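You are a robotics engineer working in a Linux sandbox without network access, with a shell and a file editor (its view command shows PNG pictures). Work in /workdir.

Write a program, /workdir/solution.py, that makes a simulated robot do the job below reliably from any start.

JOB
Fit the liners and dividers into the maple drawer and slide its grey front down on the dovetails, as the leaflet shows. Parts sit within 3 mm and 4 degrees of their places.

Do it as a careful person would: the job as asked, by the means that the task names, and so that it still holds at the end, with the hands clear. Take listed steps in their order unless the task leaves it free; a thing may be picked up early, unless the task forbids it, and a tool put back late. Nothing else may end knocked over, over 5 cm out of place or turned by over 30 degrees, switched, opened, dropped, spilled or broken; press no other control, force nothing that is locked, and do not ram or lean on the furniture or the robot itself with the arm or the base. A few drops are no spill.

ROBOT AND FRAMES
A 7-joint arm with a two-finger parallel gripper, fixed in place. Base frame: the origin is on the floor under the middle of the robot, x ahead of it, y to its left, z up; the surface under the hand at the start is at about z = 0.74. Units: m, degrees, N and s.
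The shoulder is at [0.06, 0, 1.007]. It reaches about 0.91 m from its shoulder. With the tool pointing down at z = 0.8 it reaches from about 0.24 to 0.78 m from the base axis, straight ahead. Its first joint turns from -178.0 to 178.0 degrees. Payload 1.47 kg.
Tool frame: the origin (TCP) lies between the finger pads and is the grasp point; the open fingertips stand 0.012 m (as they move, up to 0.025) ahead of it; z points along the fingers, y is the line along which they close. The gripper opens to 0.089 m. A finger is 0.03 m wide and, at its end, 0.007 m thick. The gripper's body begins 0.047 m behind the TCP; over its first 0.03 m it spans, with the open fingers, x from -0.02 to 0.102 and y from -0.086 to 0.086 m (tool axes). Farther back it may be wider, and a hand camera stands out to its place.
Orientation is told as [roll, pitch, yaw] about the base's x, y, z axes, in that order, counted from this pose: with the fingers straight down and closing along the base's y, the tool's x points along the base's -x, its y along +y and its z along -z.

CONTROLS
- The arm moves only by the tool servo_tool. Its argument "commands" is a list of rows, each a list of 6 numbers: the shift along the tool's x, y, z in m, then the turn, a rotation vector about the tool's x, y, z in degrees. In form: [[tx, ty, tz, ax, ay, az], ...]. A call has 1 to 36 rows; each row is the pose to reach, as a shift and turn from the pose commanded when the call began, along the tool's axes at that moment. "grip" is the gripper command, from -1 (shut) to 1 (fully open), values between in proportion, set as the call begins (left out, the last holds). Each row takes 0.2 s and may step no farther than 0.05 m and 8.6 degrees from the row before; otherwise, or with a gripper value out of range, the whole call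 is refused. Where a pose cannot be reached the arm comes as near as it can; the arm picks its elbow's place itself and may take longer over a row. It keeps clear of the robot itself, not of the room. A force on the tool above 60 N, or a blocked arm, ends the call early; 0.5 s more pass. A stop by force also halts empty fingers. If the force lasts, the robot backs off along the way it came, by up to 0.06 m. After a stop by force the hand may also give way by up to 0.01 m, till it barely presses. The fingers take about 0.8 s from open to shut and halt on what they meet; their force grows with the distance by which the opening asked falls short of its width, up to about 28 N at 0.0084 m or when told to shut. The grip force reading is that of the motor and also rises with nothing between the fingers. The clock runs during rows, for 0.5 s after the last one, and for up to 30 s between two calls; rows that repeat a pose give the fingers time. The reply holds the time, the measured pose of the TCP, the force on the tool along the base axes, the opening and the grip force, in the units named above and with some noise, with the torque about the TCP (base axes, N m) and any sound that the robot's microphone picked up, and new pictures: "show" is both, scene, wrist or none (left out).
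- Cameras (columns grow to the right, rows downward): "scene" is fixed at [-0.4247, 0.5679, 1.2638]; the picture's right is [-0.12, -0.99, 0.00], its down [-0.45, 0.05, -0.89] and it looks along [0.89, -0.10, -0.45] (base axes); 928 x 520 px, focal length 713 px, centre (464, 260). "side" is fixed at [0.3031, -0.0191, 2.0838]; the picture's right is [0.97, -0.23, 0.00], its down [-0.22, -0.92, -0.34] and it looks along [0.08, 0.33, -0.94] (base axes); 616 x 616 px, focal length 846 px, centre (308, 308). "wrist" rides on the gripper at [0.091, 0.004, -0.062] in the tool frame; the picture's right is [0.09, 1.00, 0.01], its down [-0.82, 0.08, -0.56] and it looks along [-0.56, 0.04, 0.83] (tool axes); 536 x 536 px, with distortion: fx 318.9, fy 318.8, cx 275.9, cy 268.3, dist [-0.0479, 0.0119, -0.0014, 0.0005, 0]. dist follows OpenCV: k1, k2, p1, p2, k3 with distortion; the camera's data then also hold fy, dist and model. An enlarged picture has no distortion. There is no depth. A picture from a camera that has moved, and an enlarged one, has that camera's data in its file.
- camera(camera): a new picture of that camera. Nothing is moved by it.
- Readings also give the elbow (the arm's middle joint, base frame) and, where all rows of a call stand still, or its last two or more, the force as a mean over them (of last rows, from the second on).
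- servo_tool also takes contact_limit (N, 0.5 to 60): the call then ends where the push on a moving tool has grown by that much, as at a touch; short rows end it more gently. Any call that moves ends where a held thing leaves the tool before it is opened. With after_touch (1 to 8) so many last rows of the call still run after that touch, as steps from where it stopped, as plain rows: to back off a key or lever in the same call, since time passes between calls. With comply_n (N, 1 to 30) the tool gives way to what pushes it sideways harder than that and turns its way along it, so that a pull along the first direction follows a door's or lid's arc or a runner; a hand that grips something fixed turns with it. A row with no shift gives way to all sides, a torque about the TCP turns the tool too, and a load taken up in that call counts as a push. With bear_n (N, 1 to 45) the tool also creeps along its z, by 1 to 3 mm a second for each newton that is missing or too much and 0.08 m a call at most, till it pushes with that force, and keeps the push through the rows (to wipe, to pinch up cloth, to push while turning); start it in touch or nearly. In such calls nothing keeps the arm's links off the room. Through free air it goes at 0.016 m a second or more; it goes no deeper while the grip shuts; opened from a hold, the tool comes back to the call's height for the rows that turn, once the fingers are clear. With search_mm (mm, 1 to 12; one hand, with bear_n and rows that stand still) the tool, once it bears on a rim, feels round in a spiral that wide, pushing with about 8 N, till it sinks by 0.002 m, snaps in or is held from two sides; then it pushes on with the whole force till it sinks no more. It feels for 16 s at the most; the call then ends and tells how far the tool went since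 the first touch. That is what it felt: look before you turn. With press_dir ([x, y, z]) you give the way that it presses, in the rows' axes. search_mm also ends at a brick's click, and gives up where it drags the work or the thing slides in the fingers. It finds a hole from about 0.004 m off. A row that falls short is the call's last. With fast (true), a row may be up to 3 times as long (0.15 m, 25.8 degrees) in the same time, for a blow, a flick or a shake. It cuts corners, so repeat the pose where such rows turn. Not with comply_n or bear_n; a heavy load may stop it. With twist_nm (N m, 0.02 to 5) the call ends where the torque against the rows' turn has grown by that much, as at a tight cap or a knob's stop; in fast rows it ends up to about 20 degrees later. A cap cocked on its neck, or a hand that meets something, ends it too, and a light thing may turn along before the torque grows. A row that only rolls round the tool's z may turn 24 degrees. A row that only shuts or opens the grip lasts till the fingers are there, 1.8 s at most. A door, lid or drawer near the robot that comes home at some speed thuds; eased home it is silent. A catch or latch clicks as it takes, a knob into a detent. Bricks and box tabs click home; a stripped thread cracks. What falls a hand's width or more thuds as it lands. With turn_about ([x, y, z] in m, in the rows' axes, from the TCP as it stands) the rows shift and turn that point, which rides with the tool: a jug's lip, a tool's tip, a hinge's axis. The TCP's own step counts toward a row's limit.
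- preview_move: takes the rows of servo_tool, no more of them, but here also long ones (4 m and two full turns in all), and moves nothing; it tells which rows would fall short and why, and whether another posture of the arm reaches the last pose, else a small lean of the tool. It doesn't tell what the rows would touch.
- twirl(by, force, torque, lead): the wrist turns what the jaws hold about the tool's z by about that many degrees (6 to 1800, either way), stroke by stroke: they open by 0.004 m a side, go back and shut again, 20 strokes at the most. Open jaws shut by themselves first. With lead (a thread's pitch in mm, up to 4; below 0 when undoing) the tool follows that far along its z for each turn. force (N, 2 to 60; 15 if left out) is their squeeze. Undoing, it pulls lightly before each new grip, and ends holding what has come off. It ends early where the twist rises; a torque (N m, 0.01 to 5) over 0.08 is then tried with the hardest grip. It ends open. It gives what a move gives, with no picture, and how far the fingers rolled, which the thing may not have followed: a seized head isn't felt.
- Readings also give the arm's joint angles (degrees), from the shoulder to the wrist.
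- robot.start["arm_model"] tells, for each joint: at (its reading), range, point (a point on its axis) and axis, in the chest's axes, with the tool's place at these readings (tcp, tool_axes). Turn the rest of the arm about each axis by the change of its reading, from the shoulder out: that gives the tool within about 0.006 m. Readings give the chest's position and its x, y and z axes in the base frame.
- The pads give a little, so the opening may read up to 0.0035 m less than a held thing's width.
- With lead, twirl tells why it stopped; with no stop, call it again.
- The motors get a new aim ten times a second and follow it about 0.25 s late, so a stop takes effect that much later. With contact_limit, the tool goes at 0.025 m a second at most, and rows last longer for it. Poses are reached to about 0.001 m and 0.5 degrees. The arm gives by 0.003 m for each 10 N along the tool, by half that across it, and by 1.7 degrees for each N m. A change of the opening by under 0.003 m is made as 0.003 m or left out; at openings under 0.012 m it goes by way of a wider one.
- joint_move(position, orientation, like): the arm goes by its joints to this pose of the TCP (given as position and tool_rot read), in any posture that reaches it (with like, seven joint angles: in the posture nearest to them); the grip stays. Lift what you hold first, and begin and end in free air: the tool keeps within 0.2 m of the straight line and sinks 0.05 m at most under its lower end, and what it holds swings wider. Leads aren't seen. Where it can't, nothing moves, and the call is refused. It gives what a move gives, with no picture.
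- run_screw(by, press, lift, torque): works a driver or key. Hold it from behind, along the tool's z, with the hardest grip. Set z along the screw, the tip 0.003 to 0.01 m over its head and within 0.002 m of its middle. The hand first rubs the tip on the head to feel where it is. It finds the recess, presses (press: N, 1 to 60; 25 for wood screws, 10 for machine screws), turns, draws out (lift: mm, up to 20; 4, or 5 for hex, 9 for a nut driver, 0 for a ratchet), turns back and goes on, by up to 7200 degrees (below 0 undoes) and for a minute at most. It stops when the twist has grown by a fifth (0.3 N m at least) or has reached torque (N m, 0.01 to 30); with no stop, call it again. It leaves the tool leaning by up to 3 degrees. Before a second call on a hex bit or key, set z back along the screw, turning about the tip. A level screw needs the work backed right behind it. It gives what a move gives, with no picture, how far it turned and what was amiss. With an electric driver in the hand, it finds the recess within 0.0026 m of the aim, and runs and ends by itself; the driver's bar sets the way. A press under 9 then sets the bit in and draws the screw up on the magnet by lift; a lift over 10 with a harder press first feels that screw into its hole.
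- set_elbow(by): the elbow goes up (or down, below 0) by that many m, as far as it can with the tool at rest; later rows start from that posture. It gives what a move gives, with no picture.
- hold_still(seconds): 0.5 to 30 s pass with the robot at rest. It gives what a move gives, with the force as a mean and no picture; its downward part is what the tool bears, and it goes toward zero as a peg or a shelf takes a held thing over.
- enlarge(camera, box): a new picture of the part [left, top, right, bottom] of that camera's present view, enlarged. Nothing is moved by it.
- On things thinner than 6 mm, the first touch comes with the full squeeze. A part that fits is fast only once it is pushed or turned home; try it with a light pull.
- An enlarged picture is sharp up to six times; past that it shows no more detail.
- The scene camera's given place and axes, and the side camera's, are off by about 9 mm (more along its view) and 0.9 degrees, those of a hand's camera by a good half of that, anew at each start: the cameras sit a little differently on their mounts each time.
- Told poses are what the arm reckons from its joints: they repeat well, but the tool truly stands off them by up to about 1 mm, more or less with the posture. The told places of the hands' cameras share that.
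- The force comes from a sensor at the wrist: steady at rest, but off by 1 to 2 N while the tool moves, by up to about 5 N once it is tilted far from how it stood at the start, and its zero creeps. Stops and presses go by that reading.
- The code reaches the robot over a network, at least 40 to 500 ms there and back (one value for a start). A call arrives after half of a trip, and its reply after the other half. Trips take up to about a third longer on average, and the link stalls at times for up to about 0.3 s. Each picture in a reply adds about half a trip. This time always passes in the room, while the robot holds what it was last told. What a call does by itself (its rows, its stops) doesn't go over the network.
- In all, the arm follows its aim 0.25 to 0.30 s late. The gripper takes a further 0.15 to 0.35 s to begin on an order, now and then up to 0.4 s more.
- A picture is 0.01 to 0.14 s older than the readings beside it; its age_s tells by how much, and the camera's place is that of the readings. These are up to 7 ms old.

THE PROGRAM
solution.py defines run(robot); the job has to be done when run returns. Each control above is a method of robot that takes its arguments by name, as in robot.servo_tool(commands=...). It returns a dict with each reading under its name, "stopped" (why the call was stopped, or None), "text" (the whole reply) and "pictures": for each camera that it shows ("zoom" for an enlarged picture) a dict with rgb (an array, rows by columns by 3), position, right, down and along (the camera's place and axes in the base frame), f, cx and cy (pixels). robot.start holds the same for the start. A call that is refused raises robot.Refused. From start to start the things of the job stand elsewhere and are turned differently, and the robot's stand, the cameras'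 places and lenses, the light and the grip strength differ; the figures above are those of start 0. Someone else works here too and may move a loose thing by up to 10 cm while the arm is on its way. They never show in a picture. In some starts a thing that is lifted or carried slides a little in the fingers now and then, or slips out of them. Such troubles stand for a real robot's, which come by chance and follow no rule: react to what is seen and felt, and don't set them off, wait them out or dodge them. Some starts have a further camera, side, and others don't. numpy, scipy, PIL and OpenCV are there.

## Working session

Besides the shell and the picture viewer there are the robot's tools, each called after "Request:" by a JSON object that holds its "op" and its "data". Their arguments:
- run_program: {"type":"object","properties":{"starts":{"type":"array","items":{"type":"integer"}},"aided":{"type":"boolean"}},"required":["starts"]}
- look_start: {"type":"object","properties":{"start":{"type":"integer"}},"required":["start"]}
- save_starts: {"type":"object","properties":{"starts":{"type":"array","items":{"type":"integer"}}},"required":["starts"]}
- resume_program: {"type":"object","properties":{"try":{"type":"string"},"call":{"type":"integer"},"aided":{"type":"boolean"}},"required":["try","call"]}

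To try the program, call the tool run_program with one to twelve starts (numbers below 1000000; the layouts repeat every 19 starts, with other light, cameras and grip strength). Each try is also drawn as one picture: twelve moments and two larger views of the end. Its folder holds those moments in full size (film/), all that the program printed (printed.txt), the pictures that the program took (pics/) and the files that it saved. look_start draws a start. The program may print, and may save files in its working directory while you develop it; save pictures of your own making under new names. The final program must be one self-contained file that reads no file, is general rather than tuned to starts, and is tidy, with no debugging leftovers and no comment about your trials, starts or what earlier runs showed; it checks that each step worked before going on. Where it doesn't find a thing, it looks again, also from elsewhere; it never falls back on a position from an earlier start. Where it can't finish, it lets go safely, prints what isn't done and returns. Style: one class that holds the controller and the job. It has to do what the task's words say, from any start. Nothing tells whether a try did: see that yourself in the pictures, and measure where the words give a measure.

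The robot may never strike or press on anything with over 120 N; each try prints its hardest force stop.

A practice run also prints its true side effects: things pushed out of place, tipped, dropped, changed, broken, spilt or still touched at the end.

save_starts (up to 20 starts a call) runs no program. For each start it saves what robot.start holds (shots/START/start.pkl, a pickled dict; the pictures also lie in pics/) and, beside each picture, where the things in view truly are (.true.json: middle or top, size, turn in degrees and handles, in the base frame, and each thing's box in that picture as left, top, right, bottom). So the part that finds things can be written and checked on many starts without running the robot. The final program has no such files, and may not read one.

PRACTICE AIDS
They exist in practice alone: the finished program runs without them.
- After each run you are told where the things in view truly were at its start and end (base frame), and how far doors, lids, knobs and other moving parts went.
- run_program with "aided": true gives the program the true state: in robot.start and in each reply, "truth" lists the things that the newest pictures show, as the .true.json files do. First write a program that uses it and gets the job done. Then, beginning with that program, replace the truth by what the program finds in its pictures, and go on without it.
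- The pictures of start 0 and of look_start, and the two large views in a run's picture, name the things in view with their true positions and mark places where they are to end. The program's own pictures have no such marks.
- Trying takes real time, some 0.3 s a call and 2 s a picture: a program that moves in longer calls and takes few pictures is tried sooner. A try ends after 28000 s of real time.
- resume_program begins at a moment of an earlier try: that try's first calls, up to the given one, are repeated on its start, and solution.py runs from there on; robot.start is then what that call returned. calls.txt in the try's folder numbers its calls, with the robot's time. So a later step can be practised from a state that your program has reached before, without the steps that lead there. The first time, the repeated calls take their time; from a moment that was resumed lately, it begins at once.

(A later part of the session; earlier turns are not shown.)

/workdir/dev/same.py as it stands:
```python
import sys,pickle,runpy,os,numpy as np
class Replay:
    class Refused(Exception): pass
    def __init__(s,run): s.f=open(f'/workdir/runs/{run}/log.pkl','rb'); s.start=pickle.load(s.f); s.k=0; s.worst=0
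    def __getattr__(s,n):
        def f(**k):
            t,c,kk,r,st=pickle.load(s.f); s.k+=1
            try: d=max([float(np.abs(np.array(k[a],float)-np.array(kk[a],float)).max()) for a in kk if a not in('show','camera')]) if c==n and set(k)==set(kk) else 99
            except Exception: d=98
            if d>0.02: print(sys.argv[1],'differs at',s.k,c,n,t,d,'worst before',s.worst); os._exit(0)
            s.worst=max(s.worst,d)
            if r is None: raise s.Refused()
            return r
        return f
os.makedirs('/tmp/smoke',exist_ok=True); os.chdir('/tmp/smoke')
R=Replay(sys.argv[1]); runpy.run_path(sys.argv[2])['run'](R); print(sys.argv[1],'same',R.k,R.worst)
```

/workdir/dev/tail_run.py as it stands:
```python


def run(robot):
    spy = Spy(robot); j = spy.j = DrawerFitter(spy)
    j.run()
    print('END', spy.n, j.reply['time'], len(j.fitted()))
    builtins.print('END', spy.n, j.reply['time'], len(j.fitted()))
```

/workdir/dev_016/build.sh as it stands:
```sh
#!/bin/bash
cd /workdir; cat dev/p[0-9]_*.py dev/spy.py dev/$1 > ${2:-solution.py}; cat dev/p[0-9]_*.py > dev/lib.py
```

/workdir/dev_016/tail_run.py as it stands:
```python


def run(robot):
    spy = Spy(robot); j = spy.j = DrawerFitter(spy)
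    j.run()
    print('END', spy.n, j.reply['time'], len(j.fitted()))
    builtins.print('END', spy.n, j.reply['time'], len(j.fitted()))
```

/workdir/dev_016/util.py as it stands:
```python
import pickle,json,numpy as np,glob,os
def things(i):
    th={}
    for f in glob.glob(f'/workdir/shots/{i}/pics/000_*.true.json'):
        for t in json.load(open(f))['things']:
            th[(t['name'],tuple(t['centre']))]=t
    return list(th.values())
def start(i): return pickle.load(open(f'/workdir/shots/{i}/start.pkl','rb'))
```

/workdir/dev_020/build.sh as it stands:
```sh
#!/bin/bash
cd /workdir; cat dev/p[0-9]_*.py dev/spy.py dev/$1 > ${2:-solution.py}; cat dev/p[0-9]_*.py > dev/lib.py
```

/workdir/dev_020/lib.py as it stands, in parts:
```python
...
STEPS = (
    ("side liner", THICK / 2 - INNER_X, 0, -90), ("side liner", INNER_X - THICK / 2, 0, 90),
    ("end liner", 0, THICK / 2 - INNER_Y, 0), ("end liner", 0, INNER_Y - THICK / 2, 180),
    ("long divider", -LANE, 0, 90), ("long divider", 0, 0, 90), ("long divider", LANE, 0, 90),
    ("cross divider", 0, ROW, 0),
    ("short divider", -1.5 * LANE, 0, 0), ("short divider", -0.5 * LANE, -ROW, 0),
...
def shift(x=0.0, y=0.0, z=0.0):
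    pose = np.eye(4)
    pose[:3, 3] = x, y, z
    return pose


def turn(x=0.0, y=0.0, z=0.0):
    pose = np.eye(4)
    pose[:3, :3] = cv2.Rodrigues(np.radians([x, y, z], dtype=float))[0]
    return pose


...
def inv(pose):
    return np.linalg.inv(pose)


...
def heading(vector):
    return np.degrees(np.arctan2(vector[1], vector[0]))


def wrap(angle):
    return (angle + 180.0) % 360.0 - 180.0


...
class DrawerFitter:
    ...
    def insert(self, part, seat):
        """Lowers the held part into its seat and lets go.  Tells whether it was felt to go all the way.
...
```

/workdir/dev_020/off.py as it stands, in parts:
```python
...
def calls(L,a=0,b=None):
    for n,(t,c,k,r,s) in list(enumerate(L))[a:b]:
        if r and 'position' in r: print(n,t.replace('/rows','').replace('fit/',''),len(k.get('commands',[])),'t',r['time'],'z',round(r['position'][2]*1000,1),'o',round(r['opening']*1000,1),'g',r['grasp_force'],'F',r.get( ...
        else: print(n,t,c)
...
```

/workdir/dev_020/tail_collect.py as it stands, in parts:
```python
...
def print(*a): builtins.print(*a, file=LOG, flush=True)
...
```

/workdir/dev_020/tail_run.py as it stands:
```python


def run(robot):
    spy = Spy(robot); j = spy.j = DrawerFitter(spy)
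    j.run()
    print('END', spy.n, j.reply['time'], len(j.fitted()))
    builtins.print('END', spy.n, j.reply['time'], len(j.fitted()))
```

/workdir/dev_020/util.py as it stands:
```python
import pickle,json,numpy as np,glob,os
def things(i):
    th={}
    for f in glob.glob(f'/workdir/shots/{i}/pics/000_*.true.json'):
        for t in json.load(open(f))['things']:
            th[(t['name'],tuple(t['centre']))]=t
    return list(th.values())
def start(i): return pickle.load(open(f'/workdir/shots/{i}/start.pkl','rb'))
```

Request:
{"op": "run_program", "data": {"starts": [50,51,52,53,54,55,56,57,58,59,60,61]}}

```text
start 50: the program ran to its end; ended at 994 s after 438 calls; force stops 0; side effects: none; picture: runs/021_start50/film.png
truly, at the start (base frame, m): open drawer shell middle [0.399, 0.119, 0.766], turned -77.0 degrees; grey drawer front middle [0.329, 0.482, 0.793], turned -166.0 degrees; side liner middle [0.374, 0.307, 0.765], turned 14.0 degrees; end liner middle [0.364, 0.346, 0.765], turned -166.0 degrees; side liner middle [0.354, 0.384, 0.765], turned -166.0 degrees; end liner middle [0.345, 0.423, 0.765], turned 14.0 degrees; long divider middle [0.463, -0.042, 0.765], turned 14.0 degrees; long divider middle [0.473, -0.081, 0.765], turned 14.0 degrees; long divider middle [0.482, -0.12, 0.765], turned 14.0 degrees; cross divider middle [0.492, -0.158, 0.765], turned 14.0 degrees; short divider middle [0.382, -0.238, 0.765], turned 14.0 degrees; short divider middle [0.464, -0.217, 0.765], turned 14.0 degrees; short divider middle [0.546, -0.196, 0.765], turned 14.0 degrees; short divider middle [0.628, -0.175, 0.765], turned 14.0 degrees
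truly, at the end (base frame, m): open drawer shell middle [0.399, 0.119, 0.766], turned -77.0 degrees; grey drawer front middle [0.26, 0.087, 0.787], turned -77.0 degrees; side liner middle [0.43, 0.005, 0.769], turned 13.0 degrees; end liner middle [0.3, 0.096, 0.769], turned -77.0 degrees; side liner middle [0.378, 0.234, 0.769], turned -167.0 degrees; end liner middle [0.508, 0.143, 0.769], turned 103.0 degrees; long divider middle [0.417, 0.062, 0.769], turned 13.0 degrees; long divider middle [0.405, 0.12, 0.769], turned 13.0 degrees; long divider middle [0.391, 0.177, 0.769], turned 13.0 degrees; cross divider middle [0.455, 0.131, 0.769], turned 103.0 degrees; short divider middle [0.374, 0.022, 0.769], turned -77.0 degrees; short divider middle [0.412, 0.09, 0.769], turned 102.0 degrees; short divider middle [0.348, 0.137, 0.769], turned -77.0 degrees; short divider middle [0.385, 0.205, 0.769], turned 103.0 degrees; drawer leaflet middle [0.689, 0.129, 0.867], turned -81.0 degrees

start 51: the program ran to its end; ended at 992 s after 455 calls; force stops 0; side effects: none; picture: runs/021_start51/film.png
truly, at the start (base frame, m): open drawer shell middle [0.386, 0.232, 0.766], turned -143.0 degrees; grey drawer front middle [0.264, 0.55, 0.792], turned -149.0 degrees; side liner middle [0.576, 0.015, 0.765], turned -149.0 degrees; end liner middle [0.348, 0.395, 0.765], turned 31.0 degrees; side liner middle [0.536, 0.081, 0.765], turned 31.0 degrees; end liner middle [0.308, 0.461, 0.765], turned -149.0 degrees; long divider middle [0.328, 0.428, 0.765], turned 31.0 degrees; long divider middle [0.596, -0.018, 0.765], turned 31.0 degrees; long divider middle [0.556, 0.048, 0.765], turned -149.0 degrees; cross divider middle [0.285, 0.494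, 0.765], turned -149.0 degrees; short divider middle [0.515, -0.123, 0.765], turned 31.0 degrees; short divider middle [0.586, -0.081, 0.765], turned 31.0 degrees; short divider middle [0.656, -0.038, 0.765], turned 31.0 degrees; short divider middle [0.727, 0.004, 0.765], turned 31.0 degrees; drawer leaflet middle [0.613, 0.411, 0.868], turned -55.0 degrees; black lead plug middle [0.643, -0.189, 0.741], turned -13.0 degrees
truly, at the end (base frame, m): open drawer shell middle [0.389, 0.226, 0.766], turned -147.0 degrees; grey drawer front middle [0.313, 0.342, 0.786], turned -147.0 degrees; side liner middle [0.296, 0.16, 0.769], turned -57.0 degrees; end liner middle [0.449, 0.137, 0.769], turned 33.0 degrees; side liner middle [0.487, 0.285, 0.769], turned 123.0 degrees; end liner middle [0.335, 0.309, 0.769], turned -147.0 degrees; long divider middle [0.393, 0.223, 0.769], turned -57.0 degrees; long divider middle [0.345, 0.192, 0.769], turned -57.0 degrees; long divider middle [0.44, 0.255, 0.769], turned -57.0 degrees; cross divider middle [0.42, 0.181, 0.769], turned -147.0 degrees; short divider middle [0.293, 0.219, 0.769], turned 33.0 degrees; short divider middle [0.369, 0.208, 0.769], turned 33.0 degrees; short divider middle [0.389, 0.281, 0.769], turned 34.0 degrees; short divider middle [0.464, 0.27, 0.769], turned 33.0 degrees; drawer leaflet middle [0.613, 0.411, 0.868], turned -55.0 degrees

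start 52: the program ran to its end; ended at 1059 s after 466 calls; force stops 0; side effects: none; picture: runs/021_start52/film.png
truly, at the start (base frame, m): open drawer shell middle [0.488, 0.245, 0.765], turned -76.0 degrees; grey drawer front middle [0.423, 0.606, 0.789], turned -168.0 degrees; side liner middle [0.562, -0.032, 0.764], turned 12.0 degrees; end liner middle [0.459, 0.44, 0.764], turned 12.0 degrees; side liner middle [0.436, 0.55, 0.764], turned 12.0 degrees; end liner middle [0.554, 0.004, 0.764], turned 12.0 degrees; long divider middle [0.444, 0.513, 0.764], turned 12.0 degrees; long divider middle [0.546, 0.041, 0.764], turned 12.0 degrees; long divider middle [0.538, 0.077, 0.764], turned 12.0 degrees; cross divider middle [0.451, 0.477, 0.764], turned 12.0 degrees; short divider middle [0.456, -0.103, 0.764], turned 12.0 degrees; short divider middle [0.534, -0.086, 0.764], turned 12.0 degrees; short divider middle [0.611, -0.069, 0.764], turned 12.0 degrees; short divider middle [0.689, -0.052, 0.764], turned 12.0 degrees
truly, at the end (base frame, m): open drawer shell middle [0.488, 0.245, 0.765], turned -76.0 degrees; grey drawer front middle [0.358, 0.212, 0.784], turned -76.0 degrees; side liner middle [0.466, 0.353, 0.767], turned -166.0 degrees; end liner middle [0.59, 0.269, 0.767], turned 104.0 degrees; side liner middle [0.519, 0.139, 0.767], turned 14.0 degrees; end liner middle [0.396, 0.221, 0.767], turned -76.0 degrees; long divider middle [0.506, 0.192, 0.767], turned 14.0 degrees; long divider middle [0.493, 0.245, 0.767], turned 14.0 degrees; long divider middle [0.48, 0.299, 0.767], turned 14.0 degrees; cross divider middle [0.54, 0.257, 0.767], turned 104.0 degrees; short divider middle [0.465, 0.153, 0.767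], turned -76.0 degrees; short divider middle [0.5, 0.218, 0.767], turned 103.0 degrees; short divider middle [0.44, 0.261, 0.767], turned 104.0 degrees; short divider middle [0.473, 0.326, 0.767], turned 104.0 degrees; drawer leaflet middle [0.752, 0.333, 0.867], turned -81.0 degrees

start 53: the program ran to its end; ended at 1058 s after 462 calls; force stops 0; side effects: none; picture: runs/021_start53/film.png
truly, at the start (base frame, m): open drawer shell middle [0.439, 0.08, 0.777], turned -170.0 degrees; grey drawer front middle [0.382, 0.455, 0.803], turned -171.0 degrees; side liner middle [0.411, 0.279, 0.776], turned 9.0 degrees; end liner middle [0.398, 0.356, 0.776], turned 9.0 degrees; side liner middle [0.392, 0.395, 0.776], turned 9.0 degrees; end liner middle [0.404, 0.317, 0.776], turned 9.0 degrees; long divider middle [0.489, -0.196, 0.776], turned 9.0 degrees; long divider middle [0.476, -0.118, 0.776], turned 9.0 degrees; long divider middle [0.483, -0.157, 0.776], turned 9.0 degrees; cross divider middle [0.47, -0.079, 0.776], turned 9.0 degrees; short divider middle [0.374, -0.265, 0.776], turned 9.0 degrees; short divider middle [0.449, -0.253, 0.776], turned 9.0 degrees; short divider middle [0.539, -0.237, 0.776], turned 9.0 degrees; short divider middle [0.621, -0.224, 0.776], turned 9.0 degrees; drawer leaflet middle [0.687, 0.177, 0.879], turned -77.0 degrees
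truly, at the end (base frame, m): open drawer shell middle [0.439, 0.079, 0.777], turned -170.0 degrees; grey drawer front middle [0.414, 0.218, 0.798], turned -170.0 degrees; side liner middle [0.554, 0.096, 0.78], turned 100.0 degrees; end liner middle [0.421, 0.179, 0.78], turned -170.0 degrees; side liner middle [0.325, 0.055, 0.78], turned -80.0 degrees; end liner middle [0.458, -0.028, 0.78], turned 10.0 degrees; long divider middle [0.44, 0.076, 0.78], turned -80.0 degrees; long divider middle [0.382, 0.065, 0.78], turned -80.0 degrees; long divider middle [0.497, 0.085, 0.78], turned -80.0 degrees; cross divider middle [0.449, 0.025, 0.78], turned 10.0 degrees; short divider middle [0.344, 0.11, 0.78], turned -170.0 degrees; short divider middle [0.411, 0.07, 0.78], turned 11.0 degrees; short divider middle [0.459, 0.131, 0.78], turned 9.0 degrees; short divider middle [0.525, 0.091, 0.78], turned 10.0 degrees; drawer leaflet middle [0.687, 0.177, 0.879], turned -77.0 degrees

start 54: the program ran to its end; ended at 1120 s after 427 calls; force stops 0; side effects: none; picture: runs/021_start54/film.png
truly, at the start (base frame, m): open drawer shell middle [0.42, -0.03, 0.768], turned 171.0 degrees; grey drawer front middle [0.532, 0.336, 0.794], turned 167.0 degrees; side liner middle [0.408, -0.191, 0.767], turned -13.0 degrees; end liner middle [0.507, 0.196, 0.767], turned 167.0 degrees; side liner middle [0.398, -0.23, 0.767], turned -13.0 degrees; end liner middle [0.38, -0.307, 0.767], turned 167.0 degrees; long divider middle [0.509, 0.238, 0.767], turned -13.0 degrees; long divider middle [0.49, 0.161, 0.767], turned 167.0 degrees; long divider middle [0.389, -0.268, 0.767], turned -13.0 degrees; cross divider middle [0.518, 0.276, 0.767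], turned 167.0 degrees; short divider middle [0.246, -0.326, 0.767], turned -13.0 degrees; short divider middle [0.328, -0.346, 0.767], turned -13.0 degrees; short divider middle [0.41, -0.365, 0.767], turned -13.0 degrees; short divider middle [0.492, -0.384, 0.767], turned -13.0 degrees; drawer leaflet middle [0.701, -0.051, 0.869], turned -103.0 degrees
truly, at the end (base frame, m): open drawer shell middle [0.42, -0.03, 0.768], turned 171.0 degrees; grey drawer front middle [0.442, 0.11, 0.788], turned 171.0 degrees; side liner middle [0.304, -0.017, 0.771], turned -99.0 degrees; end liner middle [0.404, -0.139, 0.771], turned -9.0 degrees; side liner middle [0.535, -0.053, 0.771], turned 81.0 degrees; end liner middle [0.436, 0.07, 0.771], turned 171.0 degrees; long divider middle [0.42, -0.035, 0.771], turned -99.0 degrees; long divider middle [0.478, -0.044, 0.771], turned -99.0 degrees; long divider middle [0.362, -0.026, 0.771], turned -99.0 degrees; cross divider middle [0.412, -0.086, 0.771], turned 171.0 degrees; short divider middle [0.342, 0.03, 0.771], turned -9.0 degrees; short divider middle [0.392, -0.03, 0.771], turned -9.0 degrees; short divider middle [0.457, 0.012, 0.771], turned -9.0 degrees; short divider middle [0.507, -0.048, 0.771], turned -9.0 degrees; drawer leaflet middle [0.701, -0.051, 0.869], turned -103.0 degrees

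start 55: the program ran to its end; ended at 955 s after 439 calls; force stops 0; side effects: none; picture: runs/021_start55/film.png
truly, at the start (base frame, m): open drawer shell middle [0.212, 0.473, 0.777], turned -134.0 degrees; grey drawer front middle [-0.085, 0.668, 0.802], turned -122.0 degrees; side liner middle [0.06, 0.575, 0.776], turned 58.0 degrees; end liner middle [-0.004, 0.616, 0.776], turned 58.0 degrees; side liner middle [0.435, 0.337, 0.776], turned 58.0 degrees; end liner middle [-0.036, 0.636, 0.776], turned 58.0 degrees; long divider middle [0.371, 0.377, 0.776], turned 58.0 degrees; long divider middle [0.403, 0.357, 0.776], turned 58.0 degrees; long divider middle [0.467, 0.316, 0.776], turned -122.0 degrees; cross divider middle [0.028, 0.596, 0.776], turned -122.0 degrees; short divider middle [0.441, 0.186, 0.776], turned 56.0 degrees; short divider middle [0.486, 0.257, 0.776], turned 58.0 degrees; short divider middle [0.529, 0.325, 0.776], turned 58.0 degrees; short divider middle [0.572, 0.393, 0.776], turned 58.0 degrees; drawer leaflet middle [0.323, 0.736, 0.879], turned -33.0 degrees
truly, at the end (base frame, m): open drawer shell middle [0.212, 0.472, 0.777], turned -134.0 degrees; grey drawer front middle [0.115, 0.567, 0.796], turned -134.0 degrees; side liner middle [0.136, 0.39, 0.779], turned -44.0 degrees; end liner middle [0.143, 0.541, 0.779], turned -134.0 degrees; side liner middle [0.293, 0.55, 0.779], turned 136.0 degrees; end liner middle [0.288, 0.399, 0.779], turned 46.0 degrees; long divider middle [0.215, 0.47, 0.779], turned -44.0 degrees; long divider middle [0.176, 0.43, 0.779], turned -44.0 degrees; long divider middle [0.254, 0.51, 0.779], turned -44.0 degrees; cross divider middle [0.25, 0.436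, 0.779], turned -134.0 degrees; short divider middle [0.121, 0.445, 0.779], turned -135.0 degrees; short divider middle [0.196, 0.451, 0.779], turned 45.0 degrees; short divider middle [0.2, 0.525, 0.779], turned 45.0 degrees; short divider middle [0.273, 0.53, 0.779], turned 46.0 degrees; drawer leaflet middle [0.323, 0.736, 0.879], turned -33.0 degrees; black lead plug middle [0.57, 0.229, 0.752], turned -66.0 degrees

start 56: the program ran to its end; ended at 1064 s after 429 calls; force stops 0; side effects: none; picture: runs/021_start56/film.png
truly, at the start (base frame, m): open drawer shell middle [0.409, -0.061, 0.775], turned 172.0 degrees; grey drawer front middle [0.511, 0.291, 0.8], turned 168.0 degrees; side liner middle [0.476, 0.12, 0.774], turned -12.0 degrees; end liner middle [0.491, 0.195, 0.774], turned -12.0 degrees; side liner middle [0.483, 0.158, 0.774], turned -12.0 degrees; end liner middle [0.386, -0.314, 0.774], turned 168.0 degrees; long divider middle [0.401, -0.239, 0.774], turned -12.0 degrees; long divider middle [0.394, -0.277, 0.774], turned -12.0 degrees; long divider middle [0.499, 0.233, 0.774], turned 168.0 degrees; cross divider middle [0.378, -0.352, 0.774], turned -12.0 degrees; short divider middle [0.249, -0.375, 0.774], turned -12.0 degrees; short divider middle [0.321, -0.39, 0.774], turned -11.0 degrees; short divider middle [0.409, -0.408, 0.774], turned -12.0 degrees; short divider middle [0.483, -0.423, 0.774], turned -14.0 degrees
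truly, at the end (base frame, m): open drawer shell middle [0.409, -0.061, 0.775], turned 172.0 degrees; grey drawer front middle [0.429, 0.075, 0.795], turned 172.0 degrees; side liner middle [0.296, -0.049, 0.778], turned -98.0 degrees; end liner middle [0.394, -0.167, 0.778], turned -8.0 degrees; side liner middle [0.521, -0.081, 0.778], turned 82.0 degrees; end liner middle [0.424, 0.036, 0.778], turned 172.0 degrees; long divider middle [0.409, -0.065, 0.778], turned -99.0 degrees; long divider middle [0.465, -0.073, 0.778], turned -99.0 degrees; long divider middle [0.353, -0.058, 0.778], turned -98.0 degrees; cross divider middle [0.402, -0.115, 0.778], turned -8.0 degrees; short divider middle [0.333, -0.004, 0.778], turned -9.0 degrees; short divider middle [0.381, -0.061, 0.778], turned -8.0 degrees; short divider middle [0.445, -0.02, 0.778], turned -9.0 degrees; short divider middle [0.493, -0.078, 0.778], turned -8.0 degrees; drawer leaflet middle [0.7, -0.154, 0.877], turned -102.0 degrees

start 57: the program ran to its end; ended at 1243 s after 549 calls; force stops 0; side effects: none; picture: runs/021_start57/film.png
truly, at the start (base frame, m): open drawer shell middle [0.403, 0.442, 0.772], turned -40.0 degrees; grey drawer front middle [0.189, 0.721, 0.798], turned -139.0 degrees; side liner middle [0.595, 0.251, 0.771], turned -139.0 degrees; end liner middle [0.255, 0.645, 0.771], turned 41.0 degrees; side liner middle [0.307, 0.585, 0.771], turned -139.0 degrees; end liner middle [0.577, 0.29, 0.771], turned -139.0 degrees; long divider middle [0.543, 0.311, 0.771], turned 41.0 degrees; long divider middle [0.229, 0.675, 0.771], turned -139.0 degrees; long divider middle [0.621, 0.221, 0.771], turned -139.0 degrees; cross divider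 middle [0.281, 0.615, 0.771], turned -139.0 degrees; short divider middle [0.558, 0.102, 0.771], turned 41.0 degrees; short divider middle [0.616, 0.152, 0.771], turned 38.0 degrees; short divider middle [0.685, 0.211, 0.771], turned 41.0 degrees; short divider middle [0.749, 0.266, 0.771], turned 41.0 degrees
truly, at the end (base frame, m): open drawer shell middle [0.402, 0.441, 0.772], turned -40.0 degrees; grey drawer front middle [0.309, 0.332, 0.792], turned -40.0 degrees; side liner middle [0.316, 0.52, 0.775], turned -130.0 degrees; end liner middle [0.474, 0.524, 0.775], turned 140.0 degrees; side liner middle [0.493, 0.368, 0.775], turned 50.0 degrees; end liner middle [0.336, 0.364, 0.775], turned -40.0 degrees; long divider middle [0.361, 0.482, 0.775], turned 49.0 degrees; long divider middle [0.449, 0.406, 0.775], turned 49.0 degrees; long divider middle [0.405, 0.444, 0.775], turned 49.0 degrees; cross divider middle [0.438, 0.483, 0.775], turned -41.0 degrees; short divider middle [0.427, 0.425, 0.775], turned -40.0 degrees; short divider middle [0.35, 0.424, 0.775], turned 139.0 degrees; short divider middle [0.338, 0.502, 0.775], turned 139.0 degrees; short divider middle [0.438, 0.349, 0.775], turned -41.0 degrees; drawer leaflet middle [0.631, 0.621, 0.873], turned -45.0 degrees

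start 58: the program ran to its end; ended at 1144 s after 519 calls; force stops 0; side effects: none; picture: runs/021_start58/film.png
truly, at the start (base frame, m): open drawer shell middle [0.387, 0.347, 0.764], turned -61.0 degrees; grey drawer front middle [0.184, 0.631, 0.789], turned -143.0 degrees; side liner middle [0.286, 0.497, 0.763], turned 37.0 degrees; end liner middle [0.241, 0.556, 0.763], turned 37.0 degrees; side liner middle [0.263, 0.527, 0.763], turned 37.0 degrees; end liner middle [0.219, 0.586, 0.763], turned 37.0 degrees; long divider middle [0.578, 0.112, 0.763], turned 37.0 degrees; long divider middle [0.533, 0.171, 0.763], turned 37.0 degrees; long divider middle [0.556, 0.141, 0.763], turned 37.0 degrees; cross divider middle [0.511, 0.2, 0.763], turned 37.0 degrees; short divider middle [0.512, 0.004, 0.763], turned 37.0 degrees; short divider middle [0.575, 0.051, 0.763], turned 37.0 degrees; short divider middle [0.638, 0.099, 0.763], turned 37.0 degrees; short divider middle [0.7, 0.146, 0.763], turned 37.0 degrees; drawer leaflet middle [0.6, 0.517, 0.867], turned -59.0 degrees; black lead plug middle [0.666, -0.038, 0.74], turned -75.0 degrees
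truly, at the end (base frame, m): open drawer shell middle [0.387, 0.346, 0.764], turned -61.0 degrees; grey drawer front middle [0.271, 0.281, 0.783], turned -61.0 degrees; side liner middle [0.337, 0.443, 0.767], turned -151.0 degrees; end liner middle [0.304, 0.3, 0.767], turned -60.0 degrees; side liner middle [0.445, 0.253, 0.767], turned 29.0 degrees; end liner middle [0.477, 0.397, 0.767], turned 119.0 degrees; long divider middle [0.418, 0.301, 0.767], turned 30.0 degrees; long divider middle [0.364, 0.396, 0.767], turned 29.0 degrees; long divider middle [0.391, 0.349, 0.767], turned 29.0 degrees; cross divider middle [0.433, 0.373, 0.767], turned 119.0 degrees; short divider middle [0.389, 0.254, 0.767], turned 120.0 degrees; short divider middle [0.404, 0.325, 0.767], turned 119.0 degrees; short divider middle [0.335, 0.349, 0.767], turned 120.0 degrees; short divider middle [0.351, 0.42, 0.767], turned 119.0 degrees; drawer leaflet middle [0.6, 0.517, 0.867], turned -59.0 degrees

start 59: the program ran to its end; ended at 1016 s after 441 calls; force stops 0; side effects: none; picture: runs/021_start59/film.png
truly, at the start (base frame, m): open drawer shell middle [0.36, 0.17, 0.763], turned 17.0 degrees; grey drawer front middle [0.326, 0.522, 0.788], turned -168.0 degrees; side liner middle [0.361, 0.354, 0.762], turned 12.0 degrees; end liner middle [0.345, 0.428, 0.762], turned 12.0 degrees; side liner middle [0.338, 0.465, 0.762], turned 12.0 degrees; end liner middle [0.353, 0.391, 0.762], turned 12.0 degrees; long divider middle [0.436, -0.008, 0.762], turned 12.0 degrees; long divider middle [0.444, -0.045, 0.762], turned 12.0 degrees; long divider middle [0.452, -0.082, 0.762], turned 12.0 degrees; cross divider middle [0.459, -0.118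, 0.762], turned 12.0 degrees; short divider middle [0.352, -0.189, 0.762], turned 12.0 degrees; short divider middle [0.43, -0.173, 0.762], turned 12.0 degrees; short divider middle [0.508, -0.156, 0.762], turned 12.0 degrees; short divider middle [0.587, -0.14, 0.762], turned 12.0 degrees; drawer leaflet middle [0.677, 0.192, 0.865], turned -77.0 degrees
truly, at the end (base frame, m): open drawer shell middle [0.359, 0.171, 0.763], turned 17.0 degrees; grey drawer front middle [0.399, 0.041, 0.782], turned 17.0 degrees; side liner middle [0.252, 0.142, 0.766], turned -73.0 degrees; end liner middle [0.329, 0.271, 0.766], turned -163.0 degrees; side liner middle [0.464, 0.208, 0.766], turned 107.0 degrees; end liner middle [0.388, 0.079, 0.766], turned 17.0 degrees; long divider middle [0.412, 0.192, 0.766], turned 107.0 degrees; long divider middle [0.358, 0.175, 0.766], turned 107.0 degrees; long divider middle [0.305, 0.159, 0.766], turned 107.0 degrees; cross divider middle [0.344, 0.222, 0.766], turned 17.0 degrees; short divider middle [0.452, 0.153, 0.766], turned -163.0 degrees; short divider middle [0.385, 0.183, 0.766], turned -163.0 degrees; short divider middle [0.347, 0.12, 0.766], turned 17.0 degrees; short divider middle [0.279, 0.151, 0.766], turned -163.0 degrees; drawer leaflet middle [0.677, 0.192, 0.865], turned -77.0 degrees

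start 60: the program ran to its end; ended at 1097 s after 441 calls; force stops 0; side effects: none; picture: runs/021_start60/film.png
truly, at the start (base frame, m): open drawer shell middle [0.411, 0.283, 0.767], turned 99.0 degrees; grey drawer front middle [0.361, 0.619, 0.792], turned -165.0 degrees; side liner middle [0.376, 0.562, 0.766], turned 15.0 degrees; end liner middle [0.53, -0.015, 0.766], turned -165.0 degrees; side liner middle [0.386, 0.525, 0.766], turned -165.0 degrees; end liner middle [0.5, 0.096, 0.766], turned -165.0 degrees; long divider middle [0.406, 0.451, 0.766], turned -165.0 degrees; long divider middle [0.396, 0.488, 0.766], turned -165.0 degrees; long divider middle [0.51, 0.059, 0.766], turned 15.0 degrees; cross divider middle [0.52, 0.022, 0.766], turned -165.0 degrees; short divider middle [0.425, -0.093, 0.766], turned 15.0 degrees; short divider middle [0.503, -0.072, 0.766], turned 15.0 degrees; short divider middle [0.582, -0.051, 0.766], turned 15.0 degrees; short divider middle [0.656, -0.031, 0.766], turned 17.0 degrees; drawer leaflet middle [0.703, 0.412, 0.868], turned -76.0 degrees
truly, at the end (base frame, m): open drawer shell middle [0.412, 0.283, 0.767], turned 99.0 degrees; grey drawer front middle [0.549, 0.304, 0.786], turned 99.0 degrees; side liner middle [0.391, 0.394, 0.769], turned -171.0 degrees; end liner middle [0.51, 0.298, 0.769], turned 99.0 degrees; side liner middle [0.426, 0.171, 0.769], turned 9.0 degrees; end liner middle [0.307, 0.267, 0.769], turned -81.0 degrees; long divider middle [0.417, 0.227, 0.769], turned -171.0 degrees; long divider middle [0.409, 0.283, 0.769], turned -171.0 degrees; long divider middle [0.4, 0.339, 0.769], turned -171.0 degrees; cross divider middle [0.359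, 0.275, 0.769], turned -81.0 degrees; short divider middle [0.445, 0.374, 0.769], turned -81.0 degrees; short divider middle [0.405, 0.311, 0.769], turned 99.0 degrees; short divider middle [0.463, 0.262, 0.769], turned 99.0 degrees; short divider middle [0.422, 0.199, 0.769], turned 99.0 degrees; drawer leaflet middle [0.703, 0.412, 0.868], turned -76.0 degrees

start 61: the program ran to its end; ended at 1278 s after 622 calls; force stops 0; side effects: none; picture: runs/021_start61/film.png
truly, at the start (base frame, m): open drawer shell middle [0.357, 0.48, 0.774], turned -29.0 degrees; grey drawer front middle [0.081, 0.7, 0.8], turned -123.0 degrees; side liner middle [0.222, 0.598, 0.773], turned 56.0 degrees; end liner middle [0.158, 0.641, 0.773], turned 56.0 degrees; side liner middle [0.19, 0.62, 0.773], turned 56.0 degrees; end liner middle [0.126, 0.662, 0.773], turned 56.0 degrees; long divider middle [0.528, 0.395, 0.773], turned 56.0 degrees; long divider middle [0.56, 0.374, 0.773], turned 56.0 degrees; long divider middle [0.592, 0.353, 0.773], turned 56.0 degrees; cross divider middle [0.624, 0.331, 0.773], turned 56.0 degrees; short divider middle [0.596, 0.204, 0.773], turned 56.0 degrees; short divider middle [0.641, 0.272, 0.773], turned 56.0 degrees; short divider middle [0.686, 0.339, 0.773], turned 56.0 degrees; short divider middle [0.731, 0.407, 0.773], turned 56.0 degrees
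truly, at the end (base frame, m): open drawer shell middle [0.357, 0.48, 0.774], turned -29.0 degrees; grey drawer front middle [0.291, 0.359, 0.794], turned -28.0 degrees; side liner middle [0.259, 0.537, 0.777], turned -119.0 degrees; end liner middle [0.31, 0.394, 0.777], turned -29.0 degrees; side liner middle [0.458, 0.429, 0.777], turned 61.0 degrees; end liner middle [0.408, 0.573, 0.777], turned 151.0 degrees; long divider middle [0.309, 0.51, 0.777], turned 61.0 degrees; long divider middle [0.359, 0.483, 0.777], turned 61.0 degrees; long divider middle [0.409, 0.456, 0.777], turned 61.0 degrees; cross divider middle [0.383, 0.527, 0.777], turned -29.0 degrees; short divider middle [0.311, 0.453, 0.777], turned -28.0 degrees; short divider middle [0.284, 0.524, 0.777], turned 151.0 degrees; short divider middle [0.384, 0.47, 0.777], turned -29.0 degrees; short divider middle [0.409, 0.399, 0.777], turned -28.0 degrees; drawer leaflet middle [0.585, 0.682, 0.876], turned -30.0 degrees
```

```bash
cd /workdir; ls runs/021_start61 runs/021_start61/film; ls runs/021_start61/pics | tail -n 4; cat runs/021_*/printed.txt | head; head -n 8 runs/021_start61/calls.txt | cut -c1-200; sed -E 's/[0-9.-]+//g' runs/021_*/calls.txt | cut -c1-150 | sort | uniq -c | sort -rn | head -12
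```

```text
runs/021_start61:
calls.txt
film
film.png
pics
printed.txt
solution.py

runs/021_start61/film:
00_0s.png
01_39s.png
02_99s.png
03_155s.png
04_218s.png
05_304s.png
06_428s.png
07_595s.png
08_826s.png
09_967s.png
10_1131s.png
11_1278s.png
662_wrist.json
662_wrist.png
663_zoom.json
663_zoom.png
1 1.2 s servo_tool
2 3.9 s joint_move
3 4.9 s servo_tool
4 8.0 s joint_move
5 9.0 s servo_tool
6 12.3 s joint_move
7 13.3 s servo_tool
8 14.8 s joint_move
   4661   s servo_tool
    759   s joint_move
    268   s enlarge
```

View /workdir/runs/021_start61/film.png

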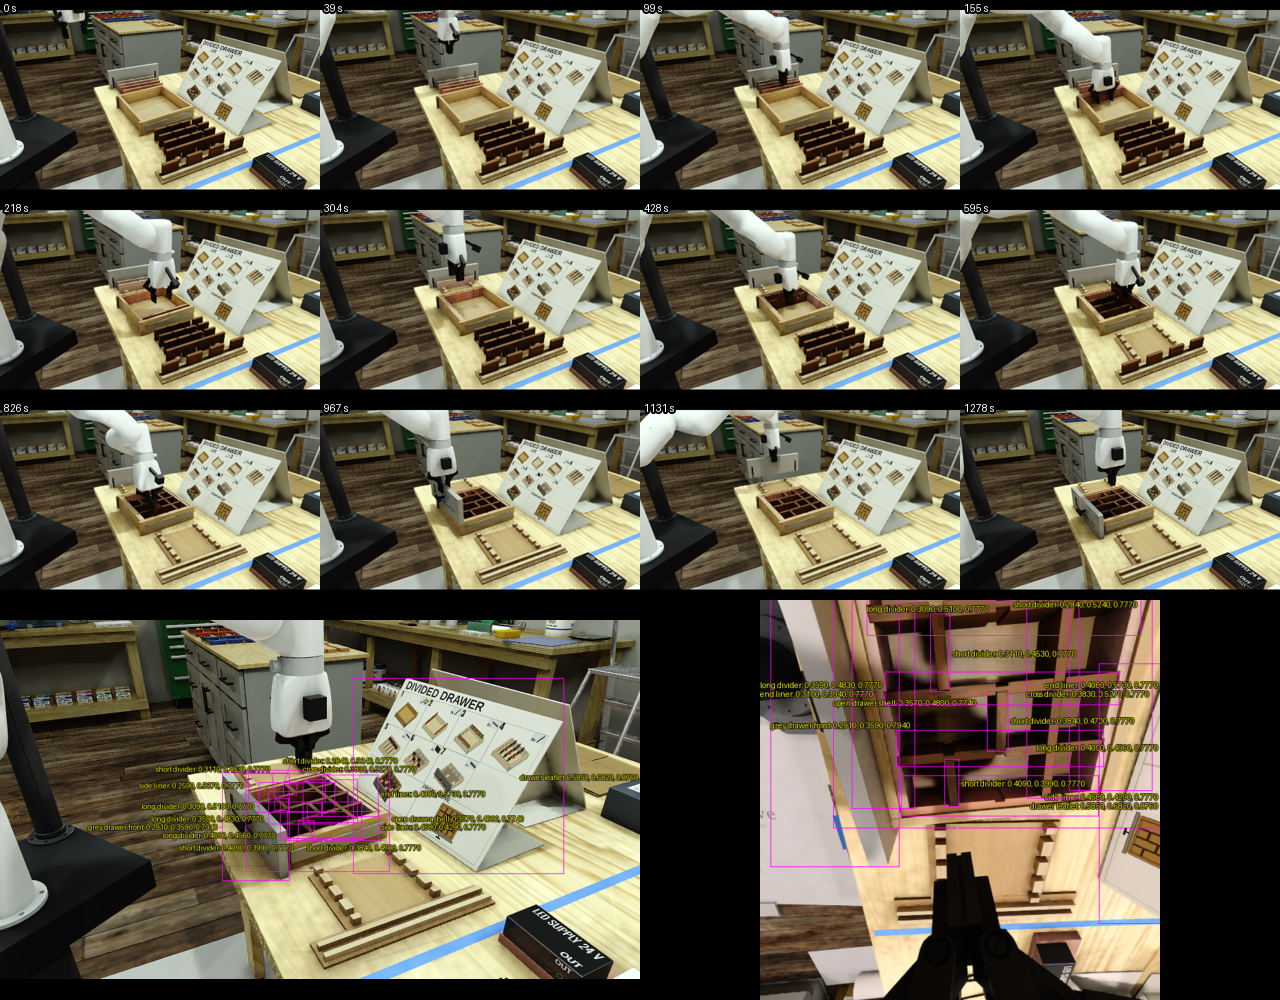

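```bash
cd /workdir; cat > dev/endcheck.py <<'EOF'
import sys; sys.path.insert(0,'/workdir/dev')
from util import *
from lib import *
K=['front','side liner','end liner','side liner','end liner']+3*['long divider']+['cross divider']+4*['short divider']
for line in sys.stdin:
    n,z,*rest=line.strip().split(';'); n=int(n); zs,zf,zp=map(float,z.split()); R=np.array([r.split() for r in rest],float)
    s=max([t for t in things(n%19) if 'front' in t['name']][0]['size'])*1000/293
    best=None
    for dy in np.linspace(-.5,.5,11):
        S=shift(R[0,0],R[0,1])@turn(z=R[0,2]+dy)@shift(0,4.4*s); used=set(); E=[]
        for k,(x,y,a) in zip(K,R[1:]):
            P=inv(S)@shift(x,y)@turn(z=a)@shift(0,13.6*s*(k=='front'))
            d,i=min((np.hypot(P[0,3]-st[1]*s,P[1,3]-st[2]*s),i) for i,st in enumerate(STEPS) if st[0]==k); used.add(i)
            da=wrap(heading(P[:3,0])-STEPS[i][3])
            if k in('cross divider','short divider'): da=wrap(2*da)/2
            E.append((d,abs(da)))
        E=np.array(E)
        if best is None or (E[:,0]**2).sum()<best[0]: best=((E[:,0]**2).sum(),E.max(0),len(used))
    print(n,'scale %.3f worst %.1f mm %.1f deg seats %d'%(s,*best[1],best[2]),'dz front %.1f boards %.1f'%(zf-zs-(101.3-61.5)/2*s, zp-zs-(61.5/2-3.5-24)*s))
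EOF
python3 dev/endcheck.py <<'EOF'
50;766 787 769;399 119 -77;260 87 -77;430 5 13;300 96 -77;378 234 -167;508 143 103;417 62 13;405 120 13;391 177 13;455 131 103;374 22 -77;412 90 102;348 137 -77;385 205 103
51;766 786 769;389 226 -147;313 342 -147;296 160 -57;449 137 33;487 285 123;335 309 -147;393 223 -57;345 192 -57;440 255 -57;420 181 -147;293 219 33;369 208 33;389 281 34;464 270 33
52;765 784 767;488 245 -76;358 212 -76;466 353 -166;590 269 104;519 139 14;396 221 -76;506 192 14;493 245 14;480 299 14;540 257 104;465 153 -76;500 218 103;440 261 104;473 326 104
53;777 798 780;439 79 -170;414 218 -170;554 96 100;421 179 -170;325 55 -80;458 -28 10;440 76 -80;382 65 -80;497 85 -80;449 25 10;344 110 -170;411 70 11;459 131 9;525 91 10
54;768 788 771;420 -30 171;442 110 171;304 -17 -99;404 -139 -9;535 -53 81;436 70 171;420 -35 -99;478 -44 -99;362 -26 -99;412 -86 171;342 30 -9;392 -30 -9;457 12 -9;507 -48 -9
55;777 796 779;212 472 -134;115 567 -134;136 390 -44;143 541 -134;293 550 136;288 399 46;215 470 -44;176 430 -44;254 510 -44;250 436 -134;121 445 -135;196 451 45;200 525 45;273 530 46
56;775 795 778;409 -61 172;429 75 172;296 -49 -98;394 -167 -8;521 -81 82;424 36 172;409 -65 -99;465 -73 -99;353 -58 -98;402 -115 -8;333 -4 -9;381 -61 -8;445 -20 -9;493 -78 -8
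57;772 792 775;402 441 -40;309 332 -40;316 520 -130;474 524 140;493 368 50;336 364 -40;361 482 49;449 406 49;405 444 49;438 483 -41;427 425 -40;350 424 139;338 502 139;438 349 -41
58;764 783 767;387 346 -61;271 281 -61;337 443 -151;304 300 -60;445 253 29;477 397 119;418 301 30;364 396 29;391 349 29;433 373 119;389 254 120;404 325 119;335 349 120;351 420 119
59;763 782 766;359 171 17;399 41 17;252 142 -73;329 271 -163;464 208 107;388 79 17;412 192 107;358 175 107;305 159 107;344 222 17;452 153 -163;385 183 -163;347 120 17;279 151 -163
60;767 786 769;412 283 99;549 304 99;391 394 -171;510 298 99;426 171 9;307 267 -81;417 227 -171;409 283 -171;400 339 -171;359 275 -81;445 374 -81;405 311 99;463 262 99;422 199 99
61;774 794 777;357 480 -29;291 359 -28;259 537 -119;310 394 -29;458 429 61;408 573 151;309 510 61;359 483 61;409 456 61;383 527 -29;311 453 -28;284 524 151;384 470 -29;409 399 -28
EOF
for r in runs/021_*; do echo "$(basename $r) enlarge $(grep -c enlarge $r/calls.txt) joint $(grep -c joint $r/calls.txt)"; done
```

```text
50 scale 1.034 worst 2.5 mm 0.8 deg seats 13 dz front 0.4 boards -0.4
51 scale 1.003 worst 2.0 mm 0.7 deg seats 13 dz front 0.0 boards -0.3
52 scale 0.969 worst 1.8 mm 0.9 deg seats 13 dz front -0.3 boards -1.2
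53 scale 1.020 worst 1.4 mm 1.2 deg seats 13 dz front 0.7 boards -0.3
54 scale 1.031 worst 1.6 mm 0.1 deg seats 13 dz front -0.5 boards -0.3
55 scale 0.983 worst 2.0 mm 0.6 deg seats 13 dz front -0.6 boards -1.2
56 scale 1.000 worst 1.9 mm 0.7 deg seats 13 dz front 0.1 boards -0.2
57 scale 1.027 worst 1.5 mm 0.5 deg seats 13 dz front -0.4 boards -0.3
58 scale 0.962 worst 1.3 mm 0.6 deg seats 13 dz front -0.2 boards -0.1
59 scale 0.976 worst 1.4 mm 0.2 deg seats 13 dz front -0.4 boards -0.2
60 scale 0.997 worst 1.8 mm 0.2 deg seats 13 dz front -0.8 boards -1.2
61 scale 0.993 worst 1.3 mm 0.6 deg seats 13 dz front 0.2 boards -0.2
021_start50 enlarge 21 joint 61
021_start51 enlarge 22 joint 62
021_start52 enlarge 21 joint 64
021_start53 enlarge 24 joint 66
021_start54 enlarge 21 joint 61
021_start55 enlarge 21 joint 60
021_start56 enlarge 21 joint 60
021_start57 enlarge 24 joint 65
021_start58 enlarge 24 joint 67
021_start59 enlarge 21 joint 60
021_start60 enlarge 21 joint 60
021_start61 enlarge 27 joint 73
```

```bash
cd /workdir; cat > dev/rle.py <<'EOF'
import sys,itertools,glob
for r in sorted(glob.glob('/workdir/runs/'+sys.argv[1])):
    L=[l.split() for l in open(r+'/calls.txt')]
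    if sum(l[3]=='enlarge' for l in L)==21 and len(sys.argv)<3: continue
    out=[]
    for k,g in itertools.groupby(L,key=lambda l:l[3]):
        g=list(g); out.append('%d'%len(g) if k=='servo_tool' else 'j'*len(g) if k=='joint_move' else 'E@%.0f '%float(g[0][1]))
    print(r[-11:],' '.join(''.join(out).split()[8:]))
EOF
python3 dev/rle.py '021_*' ; python3 dev/rle.py '021_start5[02]' a; ls runs/021_start53/pics/*.png | xargs -n1 basename | tr '\n' ' ' | sed 's/_wrist.png//g; s/_zoom.png/z/g'; cat runs/021_start53/pics/*wrist.json | head -c 500
```

```text
021_start51 j8j1E@117 j8j16j5j1E@196 j8j17j5j1E@275 j8j11j5j1E@344 j8j16j5j1E@419 j8j9j1E@471 j8j17j1E@533 j8j12j1E@590 j11j16j1E@664 j8j30j1E@745 j8j20j1E@812 j8j11j1E@871 j8j11j1E@928 j8j18j1E@992
021_start53 j8j16j5j13j1E@204 j11j16j5j13j1E@317 j8j12j5j1E@391 j8j12j5j1E@466 j8j11j1E@523 j8j11j1E@580 j8j11j1E@636 j8j1E@661 j1E@668 j1E@674 1j8j26j1E@760 j8j11j1E@820 j8j11j1E@878 j8j11j1E@937 j8j11j1E@995 j8j17j1E@1058
021_start57 j8j52j5j1E@245 j8j41j5j1E@370 j8j11j5j1E@447 j8j12j5j1E@526 j8j12j1E@586 j8j12j1E@651 j11j12j1E@718 j8j21j1E@801 j8j21j13j1E@907 j8j11j1E@967 j8j11j1E@1027 j8j1E@1053 j1E@1058 j1E@1062 1j8j21j1E@1136 j8j40j1E@1242
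021_start58 j8j17j5j1E@182 j8j41j5j1E@292 j8j12j5j1E@368 j11j17j5j13j1E@488 j8j11j1E@547 j8j11j1E@605 j8j16j18j1E@703 j8j1E@726 j1E@730 j1E@733 j8j21j1E@812 j8j11j1E@870 j8j11j11j1E@952 j8j11j1E@1008 j8j16j1E@1072 j8j22j1E@1144
021_start61 j8j9j5j1E@162 j8j11j5j1E@233 j8j14j5j1E@307 j11j13j5j1E@384 j8j11j1E@438 j8j12j1E@493 j8j11j1E@547 j8j22j1E@625 j8j11j1E@680 j8j11j1E@736 j8j11j1E@792 j8j16j1E@855 j8j55j11j1E@998 j1E@1002 j1E@1005 j8j61j13j1E@1157 j1E@1161 j1E@1164 j8j37j1E@1249 j13
021_start50 j8j22j5j1E@174 j8j12j5j1E@249 j8j11j5j1E@329 j11j11j5j1E@409 j8j12j1E@466 j8j11j1E@522 j8j12j1E@579 j8j17j1E@650 j8j11j1E@706 j8j11j1E@762 j8j11j1E@818 j8j16j1E@885 j8j23j1E@959 j18
021_start52 j8j18j5j1E@174 j11j11j5j1E@253 j8j12j5j13j1E@357 j8j11j5j13j1E@460 j8j11j1E@516 j8j12j1E@571 j8j11j1E@625 j8j16j1E@696 j8j15j1E@759 j8j11j1E@813 j8j11j1E@868 j8j11j1E@930 j18j8j13j16j1E@1059
000_scene.png 000_side.png 000 004 006 009 012 014 017 019 022 024 027 028z 031 032z 034 035z 038 039z 041 043z 046 047z 049 050z 053 054z 058 070 114 115z 118 132 174 175z 178 188 209 210z 213 223 243 244z 247 257 269 270z 273 283 295 296z 299 308 320 321z 324 333 334z 336 337z 339 340z 344 369 382 383z 386 395 407 408z 411 421 432 433z 436 446 457 458z 462 471 483 484z 487 496 514 515z {"position": [0.3057, 0.1668, 1.086], "right": [0.0471, 0.9988, 0.0135], "down": [0.8116, -0.0462, 0.5824], "along": [0.5823, -0.0165, -0.8129], "f": 285.6, "cx": 265.2, "cy": 263.7, "fy": 285.9, "dist": [-0.0192, 0.0015, 0.0005, 0.0001, 0], "model": "radial", "age_s": 0.033}{"position": [0.6233, 0.146, 1.2711], "right": [0.1811, -0.9834, 0.0059], "down": [-0.8689, -0.1571, 0.4694], "along": [-0.4608, -0.0901, -0.883], "f": 285.6, "cx": 265.2, "cy": 263.7, "fy": 285.9, "dist": [-0.0192, 0.0015, 
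```

```bash
cd /workdir; cp solution.py final_021.py; rm -rf dev_021; cp -r dev dev_021; dev/build.sh tail_run.py; python3 dev/same.py 020_start40 /workdir/solution.py | tail -n 2
```

```text
END 614 1327.7 13
020_start40 same 614 0.0002075153555036735
```

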